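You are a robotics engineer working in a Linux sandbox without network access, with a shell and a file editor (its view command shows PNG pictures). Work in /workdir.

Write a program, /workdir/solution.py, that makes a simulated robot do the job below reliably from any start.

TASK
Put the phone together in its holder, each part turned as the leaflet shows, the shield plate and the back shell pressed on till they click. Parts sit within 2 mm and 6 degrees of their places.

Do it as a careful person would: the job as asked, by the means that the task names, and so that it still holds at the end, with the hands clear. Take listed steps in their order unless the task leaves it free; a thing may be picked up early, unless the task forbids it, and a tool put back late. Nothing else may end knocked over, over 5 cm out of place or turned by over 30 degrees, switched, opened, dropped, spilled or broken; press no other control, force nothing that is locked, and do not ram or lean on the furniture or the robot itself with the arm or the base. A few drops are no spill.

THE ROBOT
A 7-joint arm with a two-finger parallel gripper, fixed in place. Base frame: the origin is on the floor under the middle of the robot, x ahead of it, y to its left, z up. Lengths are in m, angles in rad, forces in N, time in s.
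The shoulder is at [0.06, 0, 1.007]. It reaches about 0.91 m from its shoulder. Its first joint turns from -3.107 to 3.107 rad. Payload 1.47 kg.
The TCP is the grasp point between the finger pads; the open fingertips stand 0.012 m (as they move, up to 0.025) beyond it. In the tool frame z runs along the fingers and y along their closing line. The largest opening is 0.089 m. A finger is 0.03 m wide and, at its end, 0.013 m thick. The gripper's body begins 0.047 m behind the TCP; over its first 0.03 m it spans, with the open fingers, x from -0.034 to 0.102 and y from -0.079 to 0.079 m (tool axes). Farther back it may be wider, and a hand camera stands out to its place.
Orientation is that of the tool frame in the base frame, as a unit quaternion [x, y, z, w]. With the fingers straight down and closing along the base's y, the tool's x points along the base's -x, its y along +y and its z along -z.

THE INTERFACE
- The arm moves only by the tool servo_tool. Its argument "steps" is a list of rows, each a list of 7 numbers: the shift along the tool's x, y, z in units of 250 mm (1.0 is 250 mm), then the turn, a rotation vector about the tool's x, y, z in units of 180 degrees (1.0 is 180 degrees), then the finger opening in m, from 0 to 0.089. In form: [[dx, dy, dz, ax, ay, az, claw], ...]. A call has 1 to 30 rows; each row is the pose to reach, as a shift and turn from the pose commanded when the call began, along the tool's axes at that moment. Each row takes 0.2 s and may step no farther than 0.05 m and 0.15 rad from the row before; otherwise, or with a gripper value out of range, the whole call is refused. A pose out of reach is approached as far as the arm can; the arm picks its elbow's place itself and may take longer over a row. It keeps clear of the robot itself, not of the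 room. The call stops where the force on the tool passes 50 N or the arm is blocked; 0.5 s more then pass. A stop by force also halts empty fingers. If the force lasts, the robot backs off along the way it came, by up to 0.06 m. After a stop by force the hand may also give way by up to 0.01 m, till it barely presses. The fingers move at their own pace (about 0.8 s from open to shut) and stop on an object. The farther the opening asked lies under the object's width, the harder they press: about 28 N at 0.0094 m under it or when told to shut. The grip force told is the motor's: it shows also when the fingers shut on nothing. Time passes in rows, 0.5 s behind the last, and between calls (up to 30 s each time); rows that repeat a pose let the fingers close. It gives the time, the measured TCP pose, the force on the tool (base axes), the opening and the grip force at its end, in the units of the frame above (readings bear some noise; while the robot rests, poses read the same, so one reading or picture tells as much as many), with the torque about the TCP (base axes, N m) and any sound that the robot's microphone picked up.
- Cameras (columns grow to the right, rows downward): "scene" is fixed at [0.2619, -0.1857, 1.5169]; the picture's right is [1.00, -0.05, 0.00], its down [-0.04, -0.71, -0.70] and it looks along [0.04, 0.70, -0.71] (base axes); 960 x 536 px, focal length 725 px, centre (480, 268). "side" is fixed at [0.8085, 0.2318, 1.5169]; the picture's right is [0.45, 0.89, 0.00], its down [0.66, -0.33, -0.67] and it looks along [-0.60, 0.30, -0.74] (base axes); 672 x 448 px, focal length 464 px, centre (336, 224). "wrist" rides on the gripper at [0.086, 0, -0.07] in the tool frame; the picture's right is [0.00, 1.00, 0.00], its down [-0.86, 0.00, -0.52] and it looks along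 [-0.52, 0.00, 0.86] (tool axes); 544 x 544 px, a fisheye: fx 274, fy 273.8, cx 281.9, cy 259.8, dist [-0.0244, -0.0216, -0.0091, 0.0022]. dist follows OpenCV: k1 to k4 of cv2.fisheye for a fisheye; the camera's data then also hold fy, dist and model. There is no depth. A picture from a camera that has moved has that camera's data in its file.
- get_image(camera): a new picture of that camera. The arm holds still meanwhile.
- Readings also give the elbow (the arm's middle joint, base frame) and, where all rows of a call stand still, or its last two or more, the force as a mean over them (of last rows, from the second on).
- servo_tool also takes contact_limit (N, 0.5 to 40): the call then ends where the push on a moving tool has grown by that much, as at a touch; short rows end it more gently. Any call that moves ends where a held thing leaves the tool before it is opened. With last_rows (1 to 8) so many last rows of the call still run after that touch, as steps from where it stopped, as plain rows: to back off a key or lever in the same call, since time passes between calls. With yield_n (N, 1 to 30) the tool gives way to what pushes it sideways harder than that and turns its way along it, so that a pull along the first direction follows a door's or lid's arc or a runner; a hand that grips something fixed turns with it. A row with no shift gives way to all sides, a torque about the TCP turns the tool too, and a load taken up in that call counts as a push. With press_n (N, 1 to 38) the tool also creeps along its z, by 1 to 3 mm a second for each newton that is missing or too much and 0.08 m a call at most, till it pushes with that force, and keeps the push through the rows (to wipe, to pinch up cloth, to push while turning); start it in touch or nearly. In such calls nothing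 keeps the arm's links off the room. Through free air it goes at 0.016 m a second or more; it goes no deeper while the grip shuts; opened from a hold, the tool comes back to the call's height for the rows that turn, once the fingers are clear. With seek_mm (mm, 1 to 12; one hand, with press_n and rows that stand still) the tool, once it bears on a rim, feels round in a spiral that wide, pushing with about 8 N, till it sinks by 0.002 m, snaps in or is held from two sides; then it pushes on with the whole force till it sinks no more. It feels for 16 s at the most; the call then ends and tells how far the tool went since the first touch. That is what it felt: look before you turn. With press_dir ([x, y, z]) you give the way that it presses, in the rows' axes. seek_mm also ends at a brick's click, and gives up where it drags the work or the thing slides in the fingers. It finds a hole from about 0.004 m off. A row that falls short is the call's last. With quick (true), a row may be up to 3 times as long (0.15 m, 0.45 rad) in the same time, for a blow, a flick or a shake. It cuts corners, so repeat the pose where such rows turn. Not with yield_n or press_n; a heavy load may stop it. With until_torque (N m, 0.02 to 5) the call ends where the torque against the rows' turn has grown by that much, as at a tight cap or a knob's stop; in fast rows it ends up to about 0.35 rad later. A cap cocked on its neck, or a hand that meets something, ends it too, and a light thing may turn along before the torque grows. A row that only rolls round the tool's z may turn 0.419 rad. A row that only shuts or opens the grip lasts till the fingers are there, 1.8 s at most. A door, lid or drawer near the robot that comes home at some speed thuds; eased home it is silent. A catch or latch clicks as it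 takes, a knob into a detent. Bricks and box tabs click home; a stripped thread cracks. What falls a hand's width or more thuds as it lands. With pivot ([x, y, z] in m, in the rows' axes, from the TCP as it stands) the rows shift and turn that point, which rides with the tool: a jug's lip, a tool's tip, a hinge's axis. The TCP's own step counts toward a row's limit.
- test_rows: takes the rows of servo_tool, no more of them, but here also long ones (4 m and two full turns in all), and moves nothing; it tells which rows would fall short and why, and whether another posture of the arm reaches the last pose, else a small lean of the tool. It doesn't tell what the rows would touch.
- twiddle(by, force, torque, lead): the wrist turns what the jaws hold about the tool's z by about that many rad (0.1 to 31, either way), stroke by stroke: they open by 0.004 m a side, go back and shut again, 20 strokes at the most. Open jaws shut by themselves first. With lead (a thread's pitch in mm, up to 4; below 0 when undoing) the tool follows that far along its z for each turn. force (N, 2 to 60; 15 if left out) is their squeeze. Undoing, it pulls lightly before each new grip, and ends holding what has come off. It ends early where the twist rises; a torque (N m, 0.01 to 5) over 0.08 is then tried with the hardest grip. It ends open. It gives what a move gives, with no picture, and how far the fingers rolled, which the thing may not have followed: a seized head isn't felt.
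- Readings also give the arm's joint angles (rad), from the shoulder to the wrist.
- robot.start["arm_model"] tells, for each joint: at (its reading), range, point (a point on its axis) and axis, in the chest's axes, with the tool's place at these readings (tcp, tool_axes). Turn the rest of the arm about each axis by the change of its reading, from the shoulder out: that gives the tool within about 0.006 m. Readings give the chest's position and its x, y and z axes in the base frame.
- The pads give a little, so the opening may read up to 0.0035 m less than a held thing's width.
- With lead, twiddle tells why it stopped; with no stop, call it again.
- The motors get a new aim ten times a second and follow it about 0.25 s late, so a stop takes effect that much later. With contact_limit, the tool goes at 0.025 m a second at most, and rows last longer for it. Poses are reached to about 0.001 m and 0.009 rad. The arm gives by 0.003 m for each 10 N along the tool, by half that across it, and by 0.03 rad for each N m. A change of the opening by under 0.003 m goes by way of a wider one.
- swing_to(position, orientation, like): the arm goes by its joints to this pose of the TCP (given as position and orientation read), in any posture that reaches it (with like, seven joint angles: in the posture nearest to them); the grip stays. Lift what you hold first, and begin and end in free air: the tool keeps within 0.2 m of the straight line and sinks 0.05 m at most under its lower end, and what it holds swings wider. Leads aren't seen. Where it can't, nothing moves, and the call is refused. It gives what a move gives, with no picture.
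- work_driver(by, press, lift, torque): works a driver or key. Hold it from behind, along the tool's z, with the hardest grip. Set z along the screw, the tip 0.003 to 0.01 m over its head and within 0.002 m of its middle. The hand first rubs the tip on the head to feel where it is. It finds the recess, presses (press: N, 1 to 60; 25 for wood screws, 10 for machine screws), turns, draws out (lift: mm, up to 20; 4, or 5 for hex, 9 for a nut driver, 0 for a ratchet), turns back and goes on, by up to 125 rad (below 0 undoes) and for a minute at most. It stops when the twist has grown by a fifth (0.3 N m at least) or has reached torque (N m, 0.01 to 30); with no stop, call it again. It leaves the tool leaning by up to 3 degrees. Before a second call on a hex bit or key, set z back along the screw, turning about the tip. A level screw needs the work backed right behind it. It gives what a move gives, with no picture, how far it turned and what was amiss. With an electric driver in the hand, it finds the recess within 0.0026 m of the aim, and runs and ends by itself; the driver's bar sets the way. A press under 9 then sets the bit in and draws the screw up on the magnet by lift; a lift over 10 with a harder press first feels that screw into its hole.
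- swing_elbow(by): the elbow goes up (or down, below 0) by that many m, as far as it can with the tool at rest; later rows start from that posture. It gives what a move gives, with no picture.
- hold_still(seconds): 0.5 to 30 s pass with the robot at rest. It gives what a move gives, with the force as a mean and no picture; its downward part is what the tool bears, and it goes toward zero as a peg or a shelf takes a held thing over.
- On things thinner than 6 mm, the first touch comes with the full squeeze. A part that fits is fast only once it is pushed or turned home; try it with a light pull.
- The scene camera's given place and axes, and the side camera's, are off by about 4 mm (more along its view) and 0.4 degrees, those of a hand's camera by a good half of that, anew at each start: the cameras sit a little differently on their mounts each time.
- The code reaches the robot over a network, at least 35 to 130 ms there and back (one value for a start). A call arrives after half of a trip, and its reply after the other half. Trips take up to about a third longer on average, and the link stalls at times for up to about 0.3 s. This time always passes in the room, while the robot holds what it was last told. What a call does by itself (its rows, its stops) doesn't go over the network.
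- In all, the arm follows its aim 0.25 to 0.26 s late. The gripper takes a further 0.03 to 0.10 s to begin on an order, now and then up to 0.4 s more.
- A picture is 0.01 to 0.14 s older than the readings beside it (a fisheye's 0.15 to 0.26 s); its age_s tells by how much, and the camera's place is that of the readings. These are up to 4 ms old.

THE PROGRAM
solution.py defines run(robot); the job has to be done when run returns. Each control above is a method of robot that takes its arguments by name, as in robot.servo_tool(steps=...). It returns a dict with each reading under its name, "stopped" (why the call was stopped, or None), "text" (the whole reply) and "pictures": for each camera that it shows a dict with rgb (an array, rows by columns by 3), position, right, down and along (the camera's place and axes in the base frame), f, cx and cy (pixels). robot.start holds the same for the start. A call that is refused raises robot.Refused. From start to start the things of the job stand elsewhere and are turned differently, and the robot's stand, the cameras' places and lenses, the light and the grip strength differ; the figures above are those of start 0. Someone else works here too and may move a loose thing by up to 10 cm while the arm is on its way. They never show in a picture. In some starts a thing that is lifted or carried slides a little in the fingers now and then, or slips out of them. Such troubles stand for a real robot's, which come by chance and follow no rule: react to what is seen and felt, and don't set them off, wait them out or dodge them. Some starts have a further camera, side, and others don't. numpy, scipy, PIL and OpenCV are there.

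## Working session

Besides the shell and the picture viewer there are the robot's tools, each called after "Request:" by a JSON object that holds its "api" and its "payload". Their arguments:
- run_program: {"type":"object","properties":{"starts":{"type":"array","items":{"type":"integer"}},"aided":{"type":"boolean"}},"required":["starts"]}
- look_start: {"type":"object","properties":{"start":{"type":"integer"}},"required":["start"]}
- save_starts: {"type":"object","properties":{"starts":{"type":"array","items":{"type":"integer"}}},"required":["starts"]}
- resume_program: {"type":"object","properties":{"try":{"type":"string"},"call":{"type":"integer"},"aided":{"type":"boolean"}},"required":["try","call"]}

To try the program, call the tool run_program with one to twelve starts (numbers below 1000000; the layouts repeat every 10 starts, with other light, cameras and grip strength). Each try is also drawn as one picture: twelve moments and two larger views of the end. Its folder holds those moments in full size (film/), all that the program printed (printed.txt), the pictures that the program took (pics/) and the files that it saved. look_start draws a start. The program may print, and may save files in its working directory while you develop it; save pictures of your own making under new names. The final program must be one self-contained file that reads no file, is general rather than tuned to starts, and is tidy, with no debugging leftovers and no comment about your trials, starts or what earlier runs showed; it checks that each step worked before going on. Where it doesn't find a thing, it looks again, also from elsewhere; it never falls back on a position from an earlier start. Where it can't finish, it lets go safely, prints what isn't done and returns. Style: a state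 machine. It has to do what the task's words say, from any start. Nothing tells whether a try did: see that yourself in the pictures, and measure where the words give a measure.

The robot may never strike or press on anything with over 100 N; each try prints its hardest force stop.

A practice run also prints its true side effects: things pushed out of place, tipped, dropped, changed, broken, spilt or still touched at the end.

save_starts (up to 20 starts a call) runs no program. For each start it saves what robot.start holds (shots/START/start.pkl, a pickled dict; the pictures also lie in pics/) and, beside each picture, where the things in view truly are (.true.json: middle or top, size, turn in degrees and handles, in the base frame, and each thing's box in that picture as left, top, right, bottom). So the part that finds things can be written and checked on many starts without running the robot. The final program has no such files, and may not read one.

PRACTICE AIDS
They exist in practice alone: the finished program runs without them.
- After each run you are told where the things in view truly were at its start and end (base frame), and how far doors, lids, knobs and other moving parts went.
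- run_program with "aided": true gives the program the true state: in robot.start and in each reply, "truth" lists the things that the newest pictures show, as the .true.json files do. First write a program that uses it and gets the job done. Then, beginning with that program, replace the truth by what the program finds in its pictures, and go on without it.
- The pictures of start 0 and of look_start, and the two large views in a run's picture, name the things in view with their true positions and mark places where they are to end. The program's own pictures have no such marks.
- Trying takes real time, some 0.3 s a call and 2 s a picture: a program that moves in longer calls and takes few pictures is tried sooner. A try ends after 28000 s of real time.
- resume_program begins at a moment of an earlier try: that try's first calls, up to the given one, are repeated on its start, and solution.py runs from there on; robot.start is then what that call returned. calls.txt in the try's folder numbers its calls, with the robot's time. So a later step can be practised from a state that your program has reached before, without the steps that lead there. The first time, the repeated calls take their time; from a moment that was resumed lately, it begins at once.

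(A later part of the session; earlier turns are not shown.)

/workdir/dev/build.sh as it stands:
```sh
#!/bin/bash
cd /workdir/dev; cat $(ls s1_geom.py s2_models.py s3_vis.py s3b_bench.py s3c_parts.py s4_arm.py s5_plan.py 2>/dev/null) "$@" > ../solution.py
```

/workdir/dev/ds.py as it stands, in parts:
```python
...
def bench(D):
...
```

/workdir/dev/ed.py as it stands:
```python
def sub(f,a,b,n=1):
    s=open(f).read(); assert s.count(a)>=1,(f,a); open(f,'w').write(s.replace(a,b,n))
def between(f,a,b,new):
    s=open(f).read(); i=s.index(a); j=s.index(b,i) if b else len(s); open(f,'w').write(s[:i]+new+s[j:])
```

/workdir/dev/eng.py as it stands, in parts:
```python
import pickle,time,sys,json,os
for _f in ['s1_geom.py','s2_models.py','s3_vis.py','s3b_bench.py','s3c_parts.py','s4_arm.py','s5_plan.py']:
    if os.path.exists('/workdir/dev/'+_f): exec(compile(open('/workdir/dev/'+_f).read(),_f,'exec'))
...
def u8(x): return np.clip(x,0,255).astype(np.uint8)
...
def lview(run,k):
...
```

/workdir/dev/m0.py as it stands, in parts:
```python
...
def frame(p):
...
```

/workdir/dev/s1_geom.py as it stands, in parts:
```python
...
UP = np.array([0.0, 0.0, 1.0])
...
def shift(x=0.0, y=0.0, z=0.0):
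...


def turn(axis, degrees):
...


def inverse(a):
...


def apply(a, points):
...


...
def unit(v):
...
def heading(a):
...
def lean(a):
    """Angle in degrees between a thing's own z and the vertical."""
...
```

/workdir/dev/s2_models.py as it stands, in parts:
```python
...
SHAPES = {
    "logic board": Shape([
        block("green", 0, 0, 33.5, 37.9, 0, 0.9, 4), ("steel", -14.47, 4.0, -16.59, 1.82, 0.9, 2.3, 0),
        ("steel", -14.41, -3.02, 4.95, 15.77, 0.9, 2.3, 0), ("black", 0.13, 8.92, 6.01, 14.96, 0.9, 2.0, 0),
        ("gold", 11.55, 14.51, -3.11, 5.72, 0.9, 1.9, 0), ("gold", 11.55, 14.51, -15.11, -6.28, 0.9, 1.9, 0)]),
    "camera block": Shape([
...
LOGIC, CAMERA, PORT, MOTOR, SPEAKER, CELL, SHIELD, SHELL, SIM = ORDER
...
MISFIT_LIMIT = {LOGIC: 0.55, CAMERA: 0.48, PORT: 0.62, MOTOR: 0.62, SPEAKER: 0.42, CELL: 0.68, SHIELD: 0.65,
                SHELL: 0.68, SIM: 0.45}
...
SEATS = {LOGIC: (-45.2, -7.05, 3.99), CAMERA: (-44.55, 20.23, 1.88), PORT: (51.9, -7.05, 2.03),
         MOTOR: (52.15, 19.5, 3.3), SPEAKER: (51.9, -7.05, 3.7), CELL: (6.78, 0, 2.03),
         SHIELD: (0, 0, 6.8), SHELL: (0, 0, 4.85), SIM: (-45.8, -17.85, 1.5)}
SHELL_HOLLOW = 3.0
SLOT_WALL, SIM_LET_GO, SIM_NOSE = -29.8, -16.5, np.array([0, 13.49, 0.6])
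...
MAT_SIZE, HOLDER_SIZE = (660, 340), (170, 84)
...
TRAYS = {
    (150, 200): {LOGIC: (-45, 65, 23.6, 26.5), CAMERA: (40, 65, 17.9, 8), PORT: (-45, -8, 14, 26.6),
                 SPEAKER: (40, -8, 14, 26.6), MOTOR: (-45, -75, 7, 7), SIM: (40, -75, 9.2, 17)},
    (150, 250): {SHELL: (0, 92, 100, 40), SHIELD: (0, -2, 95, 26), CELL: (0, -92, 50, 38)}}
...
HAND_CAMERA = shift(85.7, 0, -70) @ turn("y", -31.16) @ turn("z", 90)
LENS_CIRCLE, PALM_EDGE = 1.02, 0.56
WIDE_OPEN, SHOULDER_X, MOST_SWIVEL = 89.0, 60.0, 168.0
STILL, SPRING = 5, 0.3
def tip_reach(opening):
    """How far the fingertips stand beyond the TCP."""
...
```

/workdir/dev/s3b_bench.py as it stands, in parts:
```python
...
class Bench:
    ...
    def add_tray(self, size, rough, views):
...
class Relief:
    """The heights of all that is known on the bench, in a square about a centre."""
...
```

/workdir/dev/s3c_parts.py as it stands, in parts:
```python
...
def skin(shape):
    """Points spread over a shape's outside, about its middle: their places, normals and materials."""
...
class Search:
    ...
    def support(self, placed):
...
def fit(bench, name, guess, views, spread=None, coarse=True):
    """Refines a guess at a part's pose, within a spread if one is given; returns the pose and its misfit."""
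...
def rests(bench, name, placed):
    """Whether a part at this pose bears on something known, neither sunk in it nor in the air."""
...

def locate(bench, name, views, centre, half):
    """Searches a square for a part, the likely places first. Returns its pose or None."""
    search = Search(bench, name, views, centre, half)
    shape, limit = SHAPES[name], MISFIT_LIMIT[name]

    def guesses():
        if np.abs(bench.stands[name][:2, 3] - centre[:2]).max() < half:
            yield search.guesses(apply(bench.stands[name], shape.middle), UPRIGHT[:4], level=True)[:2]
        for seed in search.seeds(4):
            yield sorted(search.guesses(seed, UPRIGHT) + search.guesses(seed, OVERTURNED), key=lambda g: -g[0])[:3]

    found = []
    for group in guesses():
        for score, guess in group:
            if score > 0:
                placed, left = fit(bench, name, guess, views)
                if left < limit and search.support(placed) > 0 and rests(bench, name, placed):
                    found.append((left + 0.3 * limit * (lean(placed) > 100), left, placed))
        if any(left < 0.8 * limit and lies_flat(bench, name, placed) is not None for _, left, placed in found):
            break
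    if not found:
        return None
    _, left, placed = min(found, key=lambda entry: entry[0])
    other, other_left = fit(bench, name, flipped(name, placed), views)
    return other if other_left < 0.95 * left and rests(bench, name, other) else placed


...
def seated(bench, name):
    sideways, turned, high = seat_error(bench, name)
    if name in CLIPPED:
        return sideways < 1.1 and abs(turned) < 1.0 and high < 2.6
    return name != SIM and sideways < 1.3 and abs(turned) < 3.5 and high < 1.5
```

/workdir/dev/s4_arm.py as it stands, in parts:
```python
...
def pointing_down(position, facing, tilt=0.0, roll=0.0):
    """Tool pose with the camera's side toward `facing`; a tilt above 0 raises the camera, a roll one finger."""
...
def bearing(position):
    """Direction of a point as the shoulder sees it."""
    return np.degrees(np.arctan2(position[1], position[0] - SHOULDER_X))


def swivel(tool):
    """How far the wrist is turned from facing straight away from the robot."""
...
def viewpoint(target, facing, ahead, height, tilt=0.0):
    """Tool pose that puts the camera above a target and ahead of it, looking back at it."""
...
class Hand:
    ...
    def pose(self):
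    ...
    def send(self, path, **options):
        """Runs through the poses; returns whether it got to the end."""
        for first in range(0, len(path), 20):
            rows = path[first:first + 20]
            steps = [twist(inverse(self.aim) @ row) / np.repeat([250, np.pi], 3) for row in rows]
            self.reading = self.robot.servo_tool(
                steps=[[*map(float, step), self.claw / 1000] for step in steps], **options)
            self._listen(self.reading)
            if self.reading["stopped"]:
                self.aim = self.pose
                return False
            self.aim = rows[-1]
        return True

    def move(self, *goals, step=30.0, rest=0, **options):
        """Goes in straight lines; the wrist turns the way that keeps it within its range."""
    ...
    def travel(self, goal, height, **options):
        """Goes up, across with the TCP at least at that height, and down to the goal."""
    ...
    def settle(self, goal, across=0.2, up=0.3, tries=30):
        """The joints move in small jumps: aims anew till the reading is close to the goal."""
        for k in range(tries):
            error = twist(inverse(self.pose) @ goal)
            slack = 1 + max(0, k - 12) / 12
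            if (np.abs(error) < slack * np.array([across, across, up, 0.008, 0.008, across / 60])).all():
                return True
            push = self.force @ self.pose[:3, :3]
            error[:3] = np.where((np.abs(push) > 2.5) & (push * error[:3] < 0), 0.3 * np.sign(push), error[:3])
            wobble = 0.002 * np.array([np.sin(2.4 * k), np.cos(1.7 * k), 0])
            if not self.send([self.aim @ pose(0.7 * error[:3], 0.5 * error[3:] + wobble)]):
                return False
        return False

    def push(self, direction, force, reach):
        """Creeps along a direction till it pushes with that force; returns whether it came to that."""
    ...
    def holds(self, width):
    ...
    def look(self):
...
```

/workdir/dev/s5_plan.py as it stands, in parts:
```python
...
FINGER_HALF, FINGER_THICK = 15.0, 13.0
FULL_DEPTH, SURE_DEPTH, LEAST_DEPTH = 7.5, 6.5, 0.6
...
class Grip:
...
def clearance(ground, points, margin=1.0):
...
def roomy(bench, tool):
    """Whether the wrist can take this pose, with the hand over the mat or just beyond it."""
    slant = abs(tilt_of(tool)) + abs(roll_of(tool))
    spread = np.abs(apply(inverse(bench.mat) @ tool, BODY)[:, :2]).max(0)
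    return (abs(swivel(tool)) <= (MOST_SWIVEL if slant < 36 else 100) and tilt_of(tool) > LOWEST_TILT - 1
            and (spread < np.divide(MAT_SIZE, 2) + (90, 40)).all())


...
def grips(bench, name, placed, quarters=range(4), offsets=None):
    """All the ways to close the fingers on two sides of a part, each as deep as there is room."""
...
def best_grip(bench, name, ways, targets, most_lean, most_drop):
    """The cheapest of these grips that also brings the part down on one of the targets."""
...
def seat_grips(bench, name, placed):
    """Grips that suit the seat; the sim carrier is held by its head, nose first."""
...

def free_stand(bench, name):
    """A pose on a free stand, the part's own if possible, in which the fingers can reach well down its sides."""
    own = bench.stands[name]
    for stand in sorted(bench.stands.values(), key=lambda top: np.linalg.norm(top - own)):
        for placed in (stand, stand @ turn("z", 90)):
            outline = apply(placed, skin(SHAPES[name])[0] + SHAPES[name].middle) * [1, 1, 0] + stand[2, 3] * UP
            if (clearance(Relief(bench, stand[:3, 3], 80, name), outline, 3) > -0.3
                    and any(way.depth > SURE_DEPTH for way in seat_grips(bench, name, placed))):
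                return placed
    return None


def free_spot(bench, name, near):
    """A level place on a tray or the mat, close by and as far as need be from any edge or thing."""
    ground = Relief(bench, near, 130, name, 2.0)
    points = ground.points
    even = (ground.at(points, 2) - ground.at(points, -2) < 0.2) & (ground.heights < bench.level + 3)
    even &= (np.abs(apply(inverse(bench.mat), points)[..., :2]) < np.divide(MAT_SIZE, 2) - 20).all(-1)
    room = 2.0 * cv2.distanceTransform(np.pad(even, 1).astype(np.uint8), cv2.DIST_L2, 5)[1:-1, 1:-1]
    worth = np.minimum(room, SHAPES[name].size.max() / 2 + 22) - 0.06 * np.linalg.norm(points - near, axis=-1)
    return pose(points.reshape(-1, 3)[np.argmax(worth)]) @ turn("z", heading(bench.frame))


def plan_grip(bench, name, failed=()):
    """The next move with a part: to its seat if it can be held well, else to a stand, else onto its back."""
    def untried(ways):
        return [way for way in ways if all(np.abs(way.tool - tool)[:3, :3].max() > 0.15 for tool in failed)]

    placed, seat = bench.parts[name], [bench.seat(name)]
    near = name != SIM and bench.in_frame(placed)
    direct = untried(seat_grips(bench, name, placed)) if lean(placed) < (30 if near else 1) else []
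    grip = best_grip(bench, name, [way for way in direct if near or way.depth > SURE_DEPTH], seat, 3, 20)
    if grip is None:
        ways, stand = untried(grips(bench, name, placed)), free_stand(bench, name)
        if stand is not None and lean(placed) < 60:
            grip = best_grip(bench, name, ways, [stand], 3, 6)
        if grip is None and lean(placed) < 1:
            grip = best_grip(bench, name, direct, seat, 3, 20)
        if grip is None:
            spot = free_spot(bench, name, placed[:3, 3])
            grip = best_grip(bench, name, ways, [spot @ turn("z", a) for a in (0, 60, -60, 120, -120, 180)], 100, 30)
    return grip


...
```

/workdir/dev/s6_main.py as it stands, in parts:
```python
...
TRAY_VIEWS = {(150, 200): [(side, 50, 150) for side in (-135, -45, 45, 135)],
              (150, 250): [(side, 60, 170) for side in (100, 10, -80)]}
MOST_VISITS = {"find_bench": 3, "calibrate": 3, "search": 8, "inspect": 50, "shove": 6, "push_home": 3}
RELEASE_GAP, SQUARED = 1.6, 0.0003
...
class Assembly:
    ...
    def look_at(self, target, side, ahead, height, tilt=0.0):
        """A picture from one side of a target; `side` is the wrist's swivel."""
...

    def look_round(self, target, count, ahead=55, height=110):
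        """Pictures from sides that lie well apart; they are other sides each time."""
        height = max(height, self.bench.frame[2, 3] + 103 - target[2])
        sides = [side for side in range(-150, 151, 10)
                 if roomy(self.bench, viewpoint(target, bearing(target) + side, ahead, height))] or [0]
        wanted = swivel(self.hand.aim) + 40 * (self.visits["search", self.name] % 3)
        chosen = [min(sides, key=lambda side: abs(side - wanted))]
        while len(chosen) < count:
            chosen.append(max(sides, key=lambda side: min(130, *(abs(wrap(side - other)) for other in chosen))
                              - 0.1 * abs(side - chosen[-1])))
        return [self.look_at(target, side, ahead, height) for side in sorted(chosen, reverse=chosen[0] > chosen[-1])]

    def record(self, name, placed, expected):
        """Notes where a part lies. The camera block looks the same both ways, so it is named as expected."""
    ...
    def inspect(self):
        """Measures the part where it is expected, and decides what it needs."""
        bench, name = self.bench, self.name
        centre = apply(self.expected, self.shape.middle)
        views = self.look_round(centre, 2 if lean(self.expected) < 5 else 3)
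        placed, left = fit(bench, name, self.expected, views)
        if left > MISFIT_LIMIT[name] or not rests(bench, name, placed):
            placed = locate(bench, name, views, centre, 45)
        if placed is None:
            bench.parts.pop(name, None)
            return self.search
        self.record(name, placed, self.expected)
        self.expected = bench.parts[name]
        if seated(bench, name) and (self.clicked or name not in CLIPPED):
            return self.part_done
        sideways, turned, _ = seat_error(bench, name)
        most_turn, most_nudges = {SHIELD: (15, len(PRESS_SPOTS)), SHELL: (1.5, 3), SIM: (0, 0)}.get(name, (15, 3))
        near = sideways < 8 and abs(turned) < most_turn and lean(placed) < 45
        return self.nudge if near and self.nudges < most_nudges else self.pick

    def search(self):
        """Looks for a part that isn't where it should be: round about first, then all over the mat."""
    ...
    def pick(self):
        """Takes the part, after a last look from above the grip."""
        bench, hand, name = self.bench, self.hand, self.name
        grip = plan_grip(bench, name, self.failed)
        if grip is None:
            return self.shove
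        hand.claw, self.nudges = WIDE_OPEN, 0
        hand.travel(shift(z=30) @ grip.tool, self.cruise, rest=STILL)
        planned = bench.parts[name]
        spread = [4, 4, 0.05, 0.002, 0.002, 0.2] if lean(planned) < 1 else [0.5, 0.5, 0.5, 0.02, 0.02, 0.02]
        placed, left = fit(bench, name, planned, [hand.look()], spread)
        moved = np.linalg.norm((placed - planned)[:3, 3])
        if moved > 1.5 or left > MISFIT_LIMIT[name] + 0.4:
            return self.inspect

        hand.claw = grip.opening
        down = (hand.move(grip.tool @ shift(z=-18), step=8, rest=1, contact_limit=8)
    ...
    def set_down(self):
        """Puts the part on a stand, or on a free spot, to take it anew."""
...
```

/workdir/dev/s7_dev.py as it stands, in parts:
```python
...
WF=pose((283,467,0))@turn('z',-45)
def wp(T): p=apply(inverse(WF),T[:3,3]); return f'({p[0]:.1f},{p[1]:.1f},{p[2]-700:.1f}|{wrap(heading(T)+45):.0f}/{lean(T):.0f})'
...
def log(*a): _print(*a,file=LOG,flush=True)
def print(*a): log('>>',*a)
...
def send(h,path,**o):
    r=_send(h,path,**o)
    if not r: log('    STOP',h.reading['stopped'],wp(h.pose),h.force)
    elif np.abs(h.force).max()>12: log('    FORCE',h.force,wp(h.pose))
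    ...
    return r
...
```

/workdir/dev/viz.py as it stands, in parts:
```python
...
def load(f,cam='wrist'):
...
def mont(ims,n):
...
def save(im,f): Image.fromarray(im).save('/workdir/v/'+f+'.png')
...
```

```bash
cd /workdir/dev; cat > e1.py <<'E'
from ed import *
sub('s2_models.py','WIDE_OPEN, SHOULDER_X, MOST_SWIVEL = 89.0, 60.0, 168.0','''WIDE_OPEN, MOST_SWIVEL = 89.0, 168.0
SHOULDER, WRIST_BEHIND, WRIST_ASIDE, MOST_STRETCH = np.array([60.0, 0.0, 1007.0]), 246.8, 76.0, 632.0''')
sub('s2_models.py','SHELL_HOLLOW = 3.0','SHELL_HOLLOW, RIB_HEIGHT = 3.0, 6.72')
sub('s4_arm.py','''position[0] - SHOULDER_X))
''','''position[0] - SHOULDER[0]))


def stretch(tool):
    """How far the middle of the wrist is from the shoulder."""
    x, y, z = apply(inverse(tool), SHOULDER)
    return np.hypot(np.hypot(x, y) - WRIST_ASIDE, z + WRIST_BEHIND)
''')
sub('s4_arm.py','''if self.reading["stopped"]:''','''if self.reading["stopped"] or "out of reach" in self.reading["text"]:''')
sub('s4_arm.py','''            push = self.force @ self.pose[:3, :3]
''','''            push = self.force @ self.pose[:3, :3]
            error = np.clip(error, *np.outer([-1, 1], np.repeat([4, 0.05], 3)))
''')
sub('s5_plan.py','''and (spread < np.divide(MAT_SIZE, 2) + (90, 40)).all())''','''and stretch(tool) < MOST_STRETCH and (spread < np.divide(MAT_SIZE, 2) + (90, 40)).all())''')
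between('s5_plan.py','def free_stand(','def free_spot','''def free_stands(bench, name):
    """Poses on free stands, the part's own first, in which the fingers can reach well down its sides."""
    own = bench.stands[name]
    for stand in sorted(bench.stands.values(), key=lambda top: np.linalg.norm(top - own)):
        for placed in (stand, stand @ turn("z", 90)):
            outline = apply(placed, skin(SHAPES[name])[0] + SHAPES[name].middle) * [1, 1, 0] + stand[2, 3] * UP
            if (clearance(Relief(bench, stand[:3, 3], 80, name), outline, 3) > -0.3
                    and any(way.depth > SURE_DEPTH for way in seat_grips(bench, name, placed))):
                yield placed


''')
sub('s5_plan.py','''        ways, stand = untried(grips(bench, name, placed)), free_stand(bench, name)
        if stand is not None and lean(placed) < 60:
            grip = best_grip(bench, name, ways, [stand], 3, 6)
''','''        ways = untried(grips(bench, name, placed))
        for stand in free_stands(bench, name) if ways and lean(placed) < 60 else []:
            grip = best_grip(bench, name, ways, [stand], 3, 6)
            if grip is not None:
                break
''')
sub('s3c_parts.py','and high < 1.5','and high < 0.5 + (RIB_HEIGHT - SEATS[name][2]) / 2')
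sub('s3c_parts.py','''def locate(bench, name, views, centre, half):
    """Searches a square for a part, the likely places first. Returns its pose or None."""''','''def allowance(placed):
    """A part that stands on its edge shows glaring sides and little of its face, so it fits worse."""
    return 0.15 * (60 < lean(placed) < 120)


def locate(bench, name, views, centre, half, lenient=True):
    """Searches a square for a part, the likely places first. Returns its pose or None."""''')
sub('s3c_parts.py','''                if left < limit and search.support(placed) > 0 and rests(bench, name, placed):''','''                if (left < limit + lenient * allowance(placed) and search.support(placed) > 0
                        and rests(bench, name, placed)):''')
sub('s6_main.py','''    def look_round(self, target, count, ahead=55, height=110):
        """Pictures from sides that lie well apart; they are other sides each time."""
        height = max(height, self.bench.frame[2, 3] + 103 - target[2])
        sides = [side for side in range(-150, 151, 10)
                 if roomy(self.bench, viewpoint(target, bearing(target) + side, ahead, height))] or [0]
''','''    def look_round(self, target, count, ahead=55, height=110, face=UP):
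        """Pictures of a face from sides that lie well apart; they are other sides each time."""
        height = max(height, self.bench.frame[2, 3] + 103 - target[2])
        tools = {side: viewpoint(target, bearing(target) + side, ahead, height) for side in range(-150, 151, 10)}
        sides = [side for side, tool in tools.items() if roomy(self.bench, tool)] or [0]
        sides = [side for side in sides if unit((tools[side] @ HAND_CAMERA)[:3, 3] - target) @ face > 0.15] or sides
''')
sub('s6_main.py','''2 if lean(self.expected) < 5 else 3)
        placed, left = fit(bench, name, self.expected, views)
        if left > MISFIT_LIMIT[name] or not rests(bench, name, placed):
            placed = locate(bench, name, views, centre, 45)''','''2 if lean(self.expected) < 5 else 3, face=self.expected[:3, 2])
        placed, left = fit(bench, name, self.expected, views)
        if left > MISFIT_LIMIT[name] + allowance(placed) or not rests(bench, name, placed):
            placed = locate(bench, name, views, centre, 45, lenient=False)''')
sub('s6_main.py','"search": 8','"search": 16')
sub('s6_main.py','''        hand.travel(shift(z=30) @ grip.tool, self.cruise, rest=STILL)
        planned''','''        if not hand.travel(shift(z=30) @ grip.tool, self.cruise, rest=STILL):
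            self.failed.append(grip.tool)
            return self.inspect
        planned''')
E
python3 e1.py; cat > x4.py <<'E'
def hook(A):
    NAME=PORT
    A.left[:]=[NAME]
    def survey():
        size=(150,200); c=A.plates[size][:3,3]; views=[A.look_at(c,*w) for w in TRAY_VIEWS[size]]
        A.bench.add_tray(size,A.plates[size],views); A.bench.add_tray((150,250),A.plates[(150,250)],A.wide_views[2:])
        for name in TRAYS[size]:
            p=locate(A.bench,name,views,c,130)
            if p is not None: A.record(name,p,A.bench.stands[name])
        return experiment
    def measure(P):
        B=A.bench; views=A.look_round(P[:3,3],2); Q,q=fit(B,NAME,P,views)
        if q>MISFIT_LIMIT[NAME]: Q=locate(B,NAME,views,P[:3,3],45)
        A.record(NAME,Q,P); return B.parts[NAME]
    def experiment():
        B,h=A.bench,A.hand; P=measure(B.parts[NAME])
        spot=WF@shift(-75,-100,B.level)
        g=best_grip(B,NAME,grips(B,NAME,P),[spot],3,6); 
        global plan_grip; plan_grip=lambda *a:g
        A.pick(); A.set_down(); P=spot
        for tilt,force,quarter,sq in TRIALS:
            P=measure(P); w=SHAPES[NAME].size[1-quarter%2]
            f=heading(P)+90*quarter
            if abs(swivel(pointing_down(P[:3,3],f)))>100: f+=180
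            low=np.array([-FINGER_HALF*np.sign(tilt),0,tip_reach(w)])
            T=pointing_down(P[:3,3],f,tilt)@pose(-low)
            h.claw=w+7; h.travel(shift(z=15)@T,A.cruise); h.move(shift(z=2.5)@T,step=3,rest=1); h.settle(shift(z=2.5)@T,0.5,1,5)
            h.push(-UP,1.5,8); z0=apply(h.pose,low)[2]-P[2,3]; f0=h.force[2]
            if force>2: h.push(-UP,force,10)
            z1=apply(h.pose,low)[2]-P[2,3]; f1=h.force[2]
            h.grip(max(0,w-sq),4); o=h.opening; gf=h.reading['grasp_force']
            a=h.aim; h.move(shift(z=14)@a,step=2,rest=2); o2=h.opening
            _print(f't{tilt} F{force} q{quarter} touch {z0:.1f}@{f0:.1f} {z1:.1f}@{f1:.1f} open {o:.1f} {gf} -> {o2:.1f} {h.reading["grasp_force"]}',h.reading['stopped'])
            h.look()
            if h.holds(w): h.move(shift(z=P[2,3]+1-apply(h.pose,low)[2])@h.aim,step=2,rest=2)
            h.grip(w+8,2); h.move(shift(z=15)@h.aim,step=5)
        return None
    A.survey=survey
TRIALS=[(0,2,1,3),(0,10,1,3),(20,2,1,3),(35,2,1,3),(45,6,1,3),(0,20,1,6),(0,8,0,4),(30,4,0,4)]
E
./build.sh s6_main.py s7_dev.py x4.py; python3 -c "
from eng import *
for r in (560,600,640,675):
    print(r,[round(stretch(pointing_down([60,r,770],90,t))) for t in (-30,-15,0,15,30)])"
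```

```text
560 [618, 551, 484, 423, 376]
600 [658, 591, 524, 463, 415]
640 [698, 631, 564, 503, 455]
675 [733, 666, 599, 538, 490]
```

Request:
{"api": "run_program", "payload": {"starts": [1]}}

```text
start 1: the program ran to its end; ended at 115 s after 42 calls; force stops 0; side effects: none; picture: runs/039_start1/film.png
truly, at the start (base frame, m): logic board middle [0.132, 0.666, 0.755], turned -43.0 degrees; camera block middle [0.123, 0.597, 0.748], turned -43.0 degrees; port board middle [0.082, 0.62, 0.755], turned -45.0 degrees; coin motor middle [0.083, 0.562, 0.747], turned -69.0 degrees; small loudspeaker middle [0.143, 0.56, 0.755], turned -45.0 degrees; pouch cell middle [0.337, 0.235, 0.756], turned -44.0 degrees; sim carrier middle [0.106, 0.509, 0.751], turned -37.0 degrees; shield plate middle [0.411, 0.298, 0.755], turned -56.0 degrees; back shell middle [0.471, 0.366, 0.756], turned -45.0 degrees; empty phone frame middle [0.283, 0.467, 0.772], turned -45.0 degrees; leaflet middle [0.457, 0.656, 0.873], turned -47.0 degrees
truly, at the end (base frame, m): logic board middle [0.132, 0.666, 0.755], turned -43.0 degrees; camera block middle [0.123, 0.597, 0.748], turned -43.0 degrees; port board middle [0.082, 0.62, 0.755], turned -45.0 degrees; coin motor middle [0.083, 0.562, 0.747], turned -69.0 degrees; small loudspeaker middle [0.143, 0.56, 0.755], turned -45.0 degrees; pouch cell middle [0.337, 0.235, 0.756], turned -44.0 degrees; sim carrier middle [0.106, 0.509, 0.751], turned -37.0 degrees; shield plate middle [0.411, 0.298, 0.755], turned -56.0 degrees; back shell middle [0.471, 0.366, 0.756], turned -45.0 degrees; empty phone frame middle [0.283, 0.467, 0.772], turned -45.0 degrees; leaflet middle [0.457, 0.656,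 0.873], turned -47.0 degrees; black box file middle [0.226, 0.99, 0.92], turned -45.0 degrees
Traceback (most recent call last):
  File "solution.py", line 1722, in run
    try: A.run()
         ~~~~~^^
  File "solution.py", line 1268, in run
    state = state()
  File "solution.py", line 1745, in experiment
    A.pick(); A.set_down(); P=spot
              ~~~~~~~~~~^^
  File "solution.py", line 1712, in g
    return f(A)
  File "solution.py", line 1478, in set_down
    goal = release_pose(Relief(self.bench, grip.target[:3, 3], 150, self.name), self.name, grip, grip.target)
                                           ^^^^^^^^^^^
AttributeError: 'NoneType' object has no attribute 'target'

<find_bench><calibrate>ps LEFT ['port board'] cpu 46
```

```bash
cd /workdir; tail -32 runs/039_start1/log.txt | cut -c1-160 | head -22
```

```text
find_bench port board call 0 pic 1 t0
calibrate port board call 5 pic 3 t13
    locate logic board (-247.0,34.8,53.2|2/1)
    locate camera block (-205.1,-21.6,43.9|-178/7)
    locate port board (-250.0,-33.0,53.2|-1/1)
    locate loudspeaker (-164.7,-33.3,53.3|-0/0)
    locate coin motor (-208.2,-74.9,44.3|-77/13)
    locate sim carrier (-154.9,-95.9,49.1|7/38)
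    fit 2 (-249.8,-33.0,53.1|-0/1) q0.34 [ 0.16  0.03 -0.19 -0.18 -1.    0.51]
pick port board call 42 pic 16 t115
set_down port board call 42 pic 16 t115
Traceback (most recent call last):
  File "solution.py", line 1722, in run
    try: A.run()
         ~~~~~^^
  File "solution.py", line 1268, in run
    state = state()
  File "solution.py", line 1745, in experiment
    A.pick(); A.set_down(); P=spot
              ~~~~~~~~~~^^
  File "solution.py", line 1712, in g
    return f(A)
```

```bash
cd /workdir/dev; sed -i 's/\[spot\],3,6)/[spot],3,30)/' x4.py; ./build.sh s6_main.py s7_dev.py x4.py
```

```text
(no output)
```

Request:
{"api": "run_program", "payload": {"starts": [1]}}

```text
start 1: the program ran to its end; ended at 440 s after 275 calls; force stops 0; side effects: none; picture: runs/040_start1/film.png
truly, at the start (base frame, m): logic board middle [0.132, 0.666, 0.755], turned -43.0 degrees; camera block middle [0.123, 0.597, 0.748], turned -43.0 degrees; port board middle [0.082, 0.62, 0.755], turned -45.0 degrees; coin motor middle [0.083, 0.562, 0.747], turned -69.0 degrees; small loudspeaker middle [0.143, 0.56, 0.755], turned -45.0 degrees; pouch cell middle [0.337, 0.235, 0.756], turned -44.0 degrees; sim carrier middle [0.106, 0.509, 0.751], turned -37.0 degrees; shield plate middle [0.411, 0.298, 0.755], turned -56.0 degrees; back shell middle [0.471, 0.366, 0.756], turned -45.0 degrees; empty phone frame middle [0.283, 0.467, 0.772], turned -45.0 degrees; leaflet middle [0.457, 0.656, 0.873], turned -47.0 degrees
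truly, at the end (base frame, m): logic board middle [0.132, 0.666, 0.755], turned -43.0 degrees; camera block middle [0.123, 0.597, 0.748], turned -43.0 degrees; port board middle [0.157, 0.449, 0.743], turned -47.0 degrees; coin motor middle [0.083, 0.562, 0.747], turned -69.0 degrees; small loudspeaker middle [0.143, 0.56, 0.755], turned -45.0 degrees; pouch cell middle [0.337, 0.235, 0.756], turned -44.0 degrees; sim carrier middle [0.106, 0.509, 0.751], turned -37.0 degrees; shield plate middle [0.411, 0.298, 0.755], turned -56.0 degrees; back shell middle [0.471, 0.366, 0.756], turned -45.0 degrees; empty phone frame middle [0.283, 0.467, 0.772], turned -45.0 degrees; leaflet middle [0.457, 0.656, 0.873], turned -47.0 degrees
t0 F2 q1 touch 0.5@1.9 0.5@1.9 open 20.0 7.0 -> 20.0 6.7 None
t0 F10 q1 touch 0.5@2.7 0.4@11.9 open 19.8 7.6 -> 19.8 7.7 None
t20 F2 q1 touch 0.5@5.9 0.5@5.9 open 20.1 7.8 -> 20.1 7.4 None
t35 F2 q1 touch 0.5@3.3 0.5@3.3 open 19.8 7.6 -> 19.8 7.4 None
t45 F6 q1 touch 37.8@0.1 27.9@-0.5 open 16.1 0.1 -> 16.1 0.1 None
t0 F20 q1 touch 0.5@3.1 0.4@20.3 open 19.9 16.0 -> 19.9 16.1 None
t0 F8 q0 touch 30.3@0.2 21.2@0.1 open 34.2 0.1 -> 34.2 0.1 None
t30 F4 q0 touch 31.1@-0.3 20.6@0.8 open 33.6 0.0 -> 33.6 0.0 None
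<find_bench><calibrate>ps LEFT ['port board'] cpu 44
```

```bash
cd /workdir; tail -62 runs/040_start1/log.txt | cut -c1-160; cd dev; python3 -c "
from eng import *
import glob
n=len(glob.glob('/workdir/runs/040_start1/v*.pkl')); print(n)
ims=[u8(lview('040_start1',k).rgb[200:430,160:400]) for k in range(n-21,n+1,3)]
save('thin',mont(ims,4))" 2>&1 | tail -3; cat viz.py | head -30
```

```text
set_down port board call 50 pic 17 t126
    settle True [ 0.17 -0.24 -0.21  0.12  0.19  0.08] [-0.2 -1.3  2.3] 2s
    grip 25.0 -> 24.6 0.1N tip 742.4 [-1.3  1.3  2.3]
    fit 2 (-75.3,-100.0,41.1|0/2) q0.41 [-0.35 -0.02 -0.31 -1.31 -1.19  0.16]
    settle True [ 0.23  0.2  -0.04 -0.26  0.02 -0.  ] [-0.3  0.3  0. ] 1s
    push True (-75.8,-100.3,67.1|90/180) 742.4 [-0.1 -1.   1.9]
    grip 17.0 -> 20.0 7.0N tip 742.2 [-0.6 -0.5  2.5]
    grip 28.0 -> 27.9 0.0N tip 742.7 [0.  0.2 0.3]
    fit 2 (-75.5,-100.3,41.1|-0/1) q0.40 [-0.14 -0.24 -0.31 -1.   -0.57 -0.64]
    settle True [-0.25 -0.22  0.26  0.11  0.04  0.13] [-0.5 -0.2 -0.5] 1s
    push True (-75.7,-100.1,67.1|89/180) 742.4 [-0.3 -0.2  2.7]
    push True (-75.9,-100.1,67.0|89/180) 742.3 [-1.6 -5.6 11.9]
    grip 17.0 -> 19.8 7.6N tip 742.1 [-2.  -0.8  9.4]
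    grip 28.0 -> 28.1 0.1N tip 743.0 [-0.6  0.1  0.4]
    fit 2 (-75.3,-101.6,41.2|-1/2) q0.40 [ 0.22 -1.36 -0.3  -1.58 -0.38 -0.84]
    settle True [-0.4  -0.47 -0.07 -0.01 -0.15 -0.04] [0.1 0.  0.6] 1s
    push True (-75.7,-96.2,70.7|89/160) 746.0 [ 0.2 -1.9  5.9]
    grip 17.0 -> 20.1 7.8N tip 745.9 [-1.6  1.4  3.9]
    grip 28.0 -> 27.8 0.1N tip 747.2 [-0.5  0.2 -0.4]
    fit 2 (-75.3,-101.5,41.0|-2/1) q0.39 [-0.01  0.03 -0.47 -0.97 -0.43 -1.02]
    settle False [-0.35 -0.8  -0.34  0.12  0.17  0.05] [ 0.  -0.3  0.3] 4s
    push True (-76.5,-103.9,71.1|88/145) 746.4 [-0.3 -2.3  3.3]
    grip 17.0 -> 19.8 7.6N tip 746.2 [ 0.1 -0.8  2.8]
    grip 28.0 -> 28.4 0.0N tip 747.0 [ 0.1 -0.7 -0.4]
    fit 2 (-76.1,-101.4,41.2|-2/0) q0.42 [-0.76  0.1  -0.3  -0.35 -0.14  0.02]
    STOP None (-72.3,-105.7,116.1|104/141) [-0.1  0.2  0.8]
    STOP None (-72.4,-105.8,116.2|104/141) [ 0.3 -0.1  0. ]
    STOP None (-72.4,-105.8,116.2|104/141) [0.5 0.1 0.1]
    settle False [ 33.09   3.84 -28.98  10.81  -5.81 -12.14] [0.5 0.1 0.1] 1s
    push False (-72.9,-105.4,108.2|103/141) 783.5 [0.6 1.1 0.1]
    push False (-72.8,-105.4,98.3|103/141) 773.6 [ 0.7  0.6 -0.5]
    grip 17.0 -> 16.1 0.1N tip 773.2 [ 0.7 -0.6  0.1]
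    grip 28.0 -> 27.7 0.1N tip 788.1 [ 0.7 -0.2  0.2]
    fit 2 (-76.1,-101.5,40.8|-2/2) q0.55 [-0.05 -0.14 -0.63  1.45 -1.75  0.37]
    settle True [ 0.49 -0.44 -0.24  0.15 -0.06  0.36] [ 1.1 -0.1  0.7] 0s
    push True (-76.7,-100.7,67.1|88/180) 742.4 [0.7 0.  3.1]
    FORCE [ 0.7 -4.1 13. ] (-76.8,-100.7,67.0|88/180)
    FORCE [-0.1 -3.9 17.4] (-76.9,-100.7,67.0|88/180)
    FORCE [ 0.5 -5.  20.3] (-77.1,-100.8,67.0|88/180)
    push True (-77.1,-100.8,67.0|88/180) 742.3 [ 0.5 -5.  20.3]
    FORCE [ 0.  -4.8 20.8] (-77.1,-100.3,67.2|88/180)
    grip 14.0 -> 19.9 16.0N tip 742.1 [ 0.  -4.8 20.8]
    grip 28.0 -> 27.4 0.1N tip 742.9 [-0.8 -0.3 -0.9]
    STOP None (-61.9,-101.2,116.0|173/180) [-0.6 -0.4  0.8]
    fit 2 (-76.2,-101.8,41.2|-2/1) q0.33 [-0.08 -0.29 -0.25  0.75  0.11 -0.41]
    STOP None (-63.9,-102.5,116.0|173/180) [ 0.1 -0.1 -1.4]
    STOP None (-67.0,-104.4,104.2|174/179) [ 0.6 -0.3 -0.4]
    STOP None (-66.9,-104.4,104.3|174/179) [ 0.2 -0.5  0.5]
    settle False [ -9.45  -2.13 -36.23  -0.72   0.07   3.74] [ 0.2 -0.5  0.5] 1s
    push False (-67.2,-104.5,95.9|174/179) 772.7 [-0.3  0.7  0.2]
    push False (-66.5,-103.7,86.8|174/179) 763.6 [0.4 0.7 0.1]
    grip 34.0 -> 34.2 0.1N tip 762.6 [ 0.3 -0.8 -0.5]
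    grip 46.0 -> 46.1 0.1N tip 777.7 [-0.6 -0.2  0.2]
    fit 2 (-76.2,-101.9,41.0|-2/0) q0.39 [ 0.03 -0.09 -0.48 -0.41 -0.13 -0.07]
    STOP None (-77.9,-103.5,115.8|171/151) [ 0.5  0.  -0.1]
    STOP None (-77.4,-104.2,109.5|171/151) [0.6 0.4 0.3]
    STOP None (-77.9,-104.3,108.4|171/151) [-0.5 -0.3  0.7]
    settle False [ 18.54  -2.43 -30.93  -3.22  -1.26   5.52] [-0.5 -0.3  0.7] 1s
    push False (-77.1,-104.4,100.9|171/151) 777.6 [-0.2  0.7 -0.3]
    push False (-77.4,-104.7,90.4|171/151) 767.1 [0.4 0.2 0.8]
    grip 34.0 -> 33.6 0.0N tip 766.1 [ 0.2 -0.9  0.8]
    grip 46.0 -> 45.8 0.0N tip 780.6 [ 0.8  0.3 -0.4]
          ^^^^^^^^^^^^^^^^^^^^^^^
AttributeError: 'str' object has no attribute '__array_interface__'
40
import numpy as np, cv2, pickle, json
from PIL import Image
O=np.array([0.283,0.467,0.0]); U=np.array([1,-1,0])/2**.5; V=np.array([1,1,0])/2**.5; Z=np.array([0,0,1.])
def W(u,v,z): return O+u*U+v*V+z*Z
def load(f,cam='wrist'):
    if f.endswith('.pkl'):
        d=pickle.load(open(f,'rb')); p=d['pictures']; return p[cam] if cam in p else list(p.values())[0]
    d=json.load(open(f[:-4]+'.json')); d={k:(np.array(v) if isinstance(v,list) else v) for k,v in d.items()}
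    d['rgb']=np.array(Image.open(f).convert('RGB')); return d
def project(c,P):
    d=P-c['position']; x=d@c['right']; y=d@c['down']; z=d@c['along']
    if c.get('model')=='fisheye':
        r=np.hypot(x,y)+1e-12; t=np.arctan2(r,z); k=c['dist']; t2=t*t
        td=t*(1+t2*(k[0]+t2*(k[1]+t2*(k[2]+t2*k[3]))))
        return np.stack([c['cx']+c['f']*td*x/r, c['cy']+c['fy']*td*y/r],-1)
    return np.stack([c['cx']+c['f']*x/z,c['cy']+c['f']*y/z],-1)
def ortho(c,o,ex,ey,x0,x1,y0,y1,res,interp=cv2.INTER_CUBIC):
    xs=np.arange(x0,x1,res)+res/2; ys=np.arange(y1,y0,-res)-res/2
    P=o+xs[None,:,None]*ex+ys[:,None,None]*ey
    m=project(c,P).astype(np.float32)
    return cv2.remap(c['rgb'],m[...,0]-0.5,m[...,1]-0.5,interp)
def grid(im,x0,x1,y0,y1,res,step=0.01):
    im=im.copy()
    for x in np.arange(np.ceil(x0/step)*step,x1,step):
        px=int(round((x-x0)/res)); cv2.line(im,(px,0),(px,8),(255,255,0),1); cv2.line(im,(px,im.shape[0]-8),(px,im.shape[0]),(255,255,0),1); cv2.putText(im,f'{x*1000:.0f}',(px-10,22),0,0.4,(255,255,0),1)
    for y in np.arange(np.ceil(y0/step)*step,y1,step):
        py=int(round((y1-y)/res)); cv2.line(im,(0,py),(8,py),(255,255,0),1); cv2.line(im,(im.shape[1]-8,py),(im.shape[1],py),(255,255,0),1); cv2.putText(im,f'{y*1000:.0f}',(10,py+4),0,0.4,(255,255,0),1)
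    return im
def mont(ims,n):
    h=max(i.shape[0] for i in ims); w=max(i.shape[1] for i in ims)
```

```bash
cd /workdir/dev; python3 - <<'E'
from ed import *
sub('s7_dev.py',"""log('    STOP',h.reading['stopped'],wp(h.pose),h.force)""","""log('    STOP',h.reading['stopped'] or [l[:200] for l in h.reading['text'].split('\\n') if 'reach' in l],wp(h.pose),h.force,np.array(h.reading['joint angles']))""")
s=open('x4.py').read()
s=s.replace("    NAME=PORT\n","    NAME,SPOT,TRIALS=CASES[min(CASES,key=lambda k:np.linalg.norm(np.array(k)-A.hand.pose[:2,3]))]\n")
s=s.replace("size=(150,200); c","size,other=((150,200),(150,250)) if NAME in TRAYS[150,200] else ((150,250),(150,200)); c").replace("A.bench.add_tray((150,250),A.plates[(150,250)]","A.bench.add_tray(other,A.plates[other]")
s=s.replace("spot=WF@shift(-75,-100,B.level)","spot=WF@shift(*SPOT[:2],B.level+SPOT[2])")
s=s[:s.index('TRIALS=[(0')]+'''CASES={(387,322):(LOGIC,(-75,-100,0),[(0,2,1,3),(0,2,0,3),(0,2,1,8),(45,6,1,3),(0,2,0,3),(0,2,1,3)]),
(-154,331):(SHIELD,(0,-110,0),[(0,2,0,3),(0,2,0,8),(0,8,0,3),(0,8,0,8),(20,2,0,3),(20,8,0,8),(0,25,0,8)]),
(210,472):(PORT,(-205,-25,2.5),[(0,2,1,3),(0,2,0,3),(0,2,1,8),(0,1,1,3)])}
'''
open('x4.py','w').write(s)
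E
./build.sh s6_main.py s7_dev.py x4.py
```

```text
(no output)
```

Request:
{"api": "run_program", "payload": {"starts": [1,3,7]}}

```text
start 1: the program ran to its end; ended at 349 s after 201 calls; force stops 0; side effects: none; picture: runs/041_start1/film.png
truly, at the start (base frame, m): logic board middle [0.132, 0.666, 0.755], turned -43.0 degrees; camera block middle [0.123, 0.597, 0.748], turned -43.0 degrees; port board middle [0.082, 0.62, 0.755], turned -45.0 degrees; coin motor middle [0.083, 0.562, 0.747], turned -69.0 degrees; small loudspeaker middle [0.143, 0.56, 0.755], turned -45.0 degrees; pouch cell middle [0.337, 0.235, 0.756], turned -44.0 degrees; sim carrier middle [0.106, 0.509, 0.751], turned -37.0 degrees; shield plate middle [0.411, 0.298, 0.755], turned -56.0 degrees; back shell middle [0.471, 0.366, 0.756], turned -45.0 degrees; empty phone frame middle [0.283, 0.467, 0.772], turned -45.0 degrees; leaflet middle [0.457, 0.656, 0.873], turned -47.0 degrees
truly, at the end (base frame, m): logic board middle [0.161, 0.448, 0.743], turned -45.0 degrees; camera block middle [0.123, 0.597, 0.748], turned -43.0 degrees; port board middle [0.082, 0.62, 0.755], turned -45.0 degrees; coin motor middle [0.083, 0.562, 0.747], turned -69.0 degrees; small loudspeaker middle [0.143, 0.56, 0.755], turned -45.0 degrees; pouch cell middle [0.337, 0.235, 0.756], turned -44.0 degrees; sim carrier middle [0.106, 0.509, 0.751], turned -37.0 degrees; shield plate middle [0.411, 0.298, 0.755], turned -56.0 degrees; back shell middle [0.471, 0.366, 0.756], turned -45.0 degrees; empty phone frame middle [0.283, 0.467, 0.772], turned -45.0 degrees; leaflet middle [0.457, 0.656, 0.873], turned -47.0 degrees
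t0 F2 q1 touch -0.3@1.7 -0.3@1.7 open 33.7 8.6 -> 33.7 8.0 None
t0 F2 q0 touch -0.7@5.3 -0.7@5.3 open 37.9 10.7 -> 37.9 10.3 None
t0 F2 q1 touch -0.2@4.9 -0.2@4.9 open 33.7 26.5 -> 33.7 25.8 None
t45 F6 q1 touch 38.1@0.2 27.7@0.6 open 31.0 0.1 -> 31.0 0.1 None
t0 F2 q0 touch 37.1@-0.5 37.1@-0.5 open 35.5 0.1 -> 35.5 0.0 None
t0 F2 q1 touch -0.2@2.8 -0.2@2.8 open 33.6 10.4 -> 33.6 10.8 None
<find_bench><calibrate>ps LEFT ['logic board'] cpu 45

start 3: the program ran to its end; ended at 369 s after 235 calls; force stops 0; side effects: none; picture: runs/041_start3/film.png
truly, at the start (base frame, m): logic board middle [0.142, 0.649, 0.752], turned -64.0 degrees; camera block middle [0.185, 0.601, 0.748], turned -49.0 degrees; port board middle [0.082, 0.62, 0.755], turned -45.0 degrees; coin motor middle [0.057, 0.576, 0.747], turned -46.0 degrees; small loudspeaker middle [0.123, 0.558, 0.751], turned -7.0 degrees; pouch cell middle [0.343, 0.23, 0.756], turned -50.0 degrees; sim carrier middle [0.095, 0.512, 0.755], turned -45.0 degrees; shield plate middle [0.405, 0.299, 0.755], turned -45.0 degrees; back shell middle [0.471, 0.366, 0.756], turned -45.0 degrees
truly, at the end (base frame, m): logic board middle [0.142, 0.649, 0.752], turned -64.0 degrees; camera block middle [0.185, 0.601, 0.748], turned -49.0 degrees; port board middle [0.082, 0.62, 0.755], turned -45.0 degrees; coin motor middle [0.057, 0.576, 0.747], turned -46.0 degrees; small loudspeaker middle [0.123, 0.558, 0.751], turned -7.0 degrees; pouch cell middle [0.343, 0.23, 0.756], turned -50.0 degrees; sim carrier middle [0.095, 0.512, 0.755], turned -45.0 degrees; shield plate middle [0.222, 0.409, 0.743], turned -46.0 degrees; back shell middle [0.471, 0.366, 0.756], turned -45.0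 degrees; empty phone frame middle [0.283, 0.467, 0.772], turned -45.0 degrees; leaflet middle [0.396, 0.731, 0.873], turned -54.0 degrees
t0 F2 q0 touch -1.1@2.8 -1.1@2.8 open 50.4 4.3 -> 48.8 0.0 stopped in row 5: the held thing left the tool; the commanded pose is now the measured one
t0 F2 q0 touch -1.3@2.1 -1.3@2.1 open 42.7 0.0 -> 44.8 0.2 None
t0 F8 q0 touch -1.1@2.6 -1.2@8.6 open 48.8 0.0 -> 48.8 0.0 None
t0 F8 q0 touch -1.1@3.0 -1.4@8.8 open 45.2 1.0 -> 44.7 0.0 None
t20 F2 q0 touch -1.2@2.8 -1.2@2.8 open 51.8 7.3 -> 51.8 6.5 None
t20 F8 q0 touch -1.0@2.8 -1.1@9.7 open 50.6 23.4 -> 43.7 0.1 stopped in row 7: the held thing left the tool; the commanded pose is now the measured one
t0 F25 q0 touch -1.3@5.5 -1.9@25.8 open 47.0 14.9 -> 44.8 0.1 stopped in row 10: the held thing left the tool; the commanded pose is now the measured one
<find_bench><calibrate>ps LEFT ['shield plate'] cpu 30

start 7: the program ran to its end; ended at 252 s after 140 calls; force stops 0; side effects: none; picture: runs/041_start7/film.png
truly, at the start (base frame, m): logic board middle [0.125, 0.664, 0.755], turned -39.0 degrees; camera block middle [0.161, 0.627, 0.748], turned -42.0 degrees; port board middle [0.082, 0.62, 0.755], turned -45.0 degrees; coin motor middle [0.046, 0.575, 0.747], turned -52.0 degrees; small loudspeaker middle [0.144, 0.56, 0.755], turned -41.0 degrees; pouch cell middle [0.341, 0.236, 0.756], turned -45.0 degrees; sim carrier middle [0.078, 0.553, 0.746], turned -63.0 degrees; shield plate middle [0.401, 0.299, 0.755], turned -38.0 degrees; back shell middle [0.471, 0.366, 0.756], turned -45.0 degrees; empty phone frame middle [0.283, 0.467, 0.772], turned -45.0 degrees; leaflet middle [0.417, 0.695, 0.873], turned -52.0 degrees
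truly, at the end (base frame, m): logic board middle [0.125, 0.664, 0.755], turned -39.0 degrees; camera block middle [0.161, 0.627, 0.748], turned -42.0 degrees; port board middle [0.121, 0.595, 0.746], turned -46.0 degrees; coin motor middle [0.046, 0.575, 0.747], turned -52.0 degrees; small loudspeaker middle [0.144, 0.56, 0.755], turned -41.0 degrees; pouch cell middle [0.341, 0.236, 0.756], turned -45.0 degrees; sim carrier middle [0.078, 0.553, 0.746], turned -63.0 degrees; shield plate middle [0.401, 0.299, 0.755], turned -38.0 degrees; back shell middle [0.471, 0.366, 0.756], turned -45.0 degrees; empty phone frame middle [0.283, 0.467, 0.772], turned -45.0 degrees; leaflet middle [0.417, 0.695, 0.873], turned -52.0 degrees; black box file middle [0.226, 0.99, 0.92], turned -45.0 degrees
t0 F2 q1 touch 0.7@2.3 0.7@2.3 open 20.1 8.3 -> 20.1 8.0 None
t0 F2 q0 touch 0.2@2.2 0.2@2.2 open 35.7 3.0 -> 33.9 0.0 stopped in row 4: the held thing left the tool; the commanded pose is now the measured one
t0 F2 q1 touch 0.7@3.7 0.7@3.7 open 20.2 21.9 -> 20.2 22.0 None
t0 F1 q1 touch 0.5@2.5 0.5@2.5 open 19.9 7.9 -> 19.9 8.9 None
<find_bench><calibrate>ps LEFT ['port board'] cpu 31
```

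```bash
cd /workdir; grep -A8 "STOP" runs/041_start1/log.txt | grep -E "STOP|fit" | cut -c1-260 | head; cd dev; python3 - <<'E'
from eng import *
import re
for f in sorted(glob.glob('/workdir/runs/0[234]*_start*/log.txt')):
    s=int(f.split('start')[1].split('/')[0]); T={}
    for g in glob.glob(f'/workdir/shots/{s%10}/pics/*.true.json')+glob.glob(f'/workdir/shots/{10+s%10}/pics/*.true.json'):
        for t in json.load(open(g))['things']: T[t['name'].replace('small ','')]=apply(inverse(WF),np.array(t['centre'])*1000)
    L=open(f).read().split('\n'); out=[]; seen=set()
    for i,l in enumerate(L):
        m=re.match(r'pick (.*) call',l)
        if m and m[1] not in seen and m[1] in T:
            seen.add(m[1])
            for j in range(i-1,0,-1):
                q=re.search(r'\(([-\d.]+),([-\d.]+),([-\d.]+)\|(.*?)\)',L[j])
                if q:
                    d=np.hypot(float(q[1])-T[m[1]][0],float(q[2])-T[m[1]][1])
                    if d>7: out.append(f'{m[1]} {T[m[1]][:2].round()} -> {q[0]} {d:.0f}')
                    break
    if seen: print(f.split('/')[3],len(seen),out)
E
```

```text
    STOP ["out of reach, approached as far as the arm can: row 3 (row 3: the arm would meet the robot's body; short by 0.002 m and 0.14 rad)"] (-71.0,-103.7,116.7|104/140) [ 0.   0.5 -0.1] [ 2.62  0.46 -1.12  2.33  3.08 -0.01 -2.43]
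    STOP ["out of reach, approached as far as the arm can: row 2 (row 2: the arm would meet the robot's body; short by 0.006 m and 0.035 rad)"] (-70.9,-103.7,116.5|104/140) [-0.6 -0.7  0.3] [ 2.62  0.46 -1.12  2.33  3.08 -0.01 -2.43]
    STOP ["out of reach, approached as far as the arm can: row 1 (row 1: the arm would meet the robot's body; short by 0.005 m and 0.052 rad)"] (-70.9,-103.7,116.5|104/140) [ 0.3 -0.1 -0.3] [ 2.62  0.46 -1.12  2.33  3.08 -0.01 -2.43]
    STOP stopped in row 4: the arm was blocked (arm near the robot's body); the commanded pose is now the measured one (-70.6,-102.0,120.6|104/140) [-0.9 -0.7  1.1] [ 2.64  0.46 -1.13  2.33  3.   -0.02 -2.33]
    fit 2 (-73.7,-99.5,41.4|0/0) q0.34 [-0.05  0.09 -0.65 -0.08 -0.35 -0.19]
    STOP ['out of reach, approached as far as the arm can: row 15 (row 15: joint 6, 7 at its end (1 is at the shoulder); short by 0.002 m and 0.122 rad)'] (-74.9,-101.3,116.1|173/180) [-0.7 -1.   0.4] [ 0.56  1.51  1.66  1.75  1.64 -1.65 -3.06]
    STOP ['out of reach, approached as far as the arm can: row 3 (row 3: joint 6, 7 at its end (1 is at the shoulder); short by 0.003 m and 0.017 rad)'] (-74.3,-102.6,110.0|173/180) [ 0.3 -0.5 -0.9] [ 0.56  1.53  1.66  1.76  1.62 -1.65 -3.06]
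    STOP ['out of reach, approached as far as the arm can: row 1 (row 1: joint 6, 7 at its end (1 is at the shoulder); short by 0.003 m and 0.017 rad)'] (-74.2,-102.5,110.1|173/180) [-0.7  0.4  0.2] [ 0.56  1.53  1.66  1.76  1.62 -1.65 -3.06]
    fit 2 (-73.5,-99.7,41.8|0/0) q0.23 [ 0.19 -0.13 -0.22  0.14 -0.25 -0.02]
029_start100 9 []
029_start42 9 []
035_start100 1 []
035_start103 1 []
035_start104 1 []
035_start42 1 []
036_start100 3 []
036_start101 3 []
036_start103 3 []
036_start104 3 []
036_start105 3 []
036_start106 3 []
037_start110 9 []
037_start111 9 []
037_start113 3 []
037_start114 9 []
037_start115 1 []
037_start117 9 []
037_start118 8 ['sim carrier [-184.  -96.] -> (-189.0,-37.9,45.5|0/2) 58']
037_start119 1 []
037_start2 9 []
037_start6 9 []
038_start119 1 []
039_start1 1 []
040_start1 1 []
041_start1 1 []
041_start3 1 []
041_start7 1 []
```

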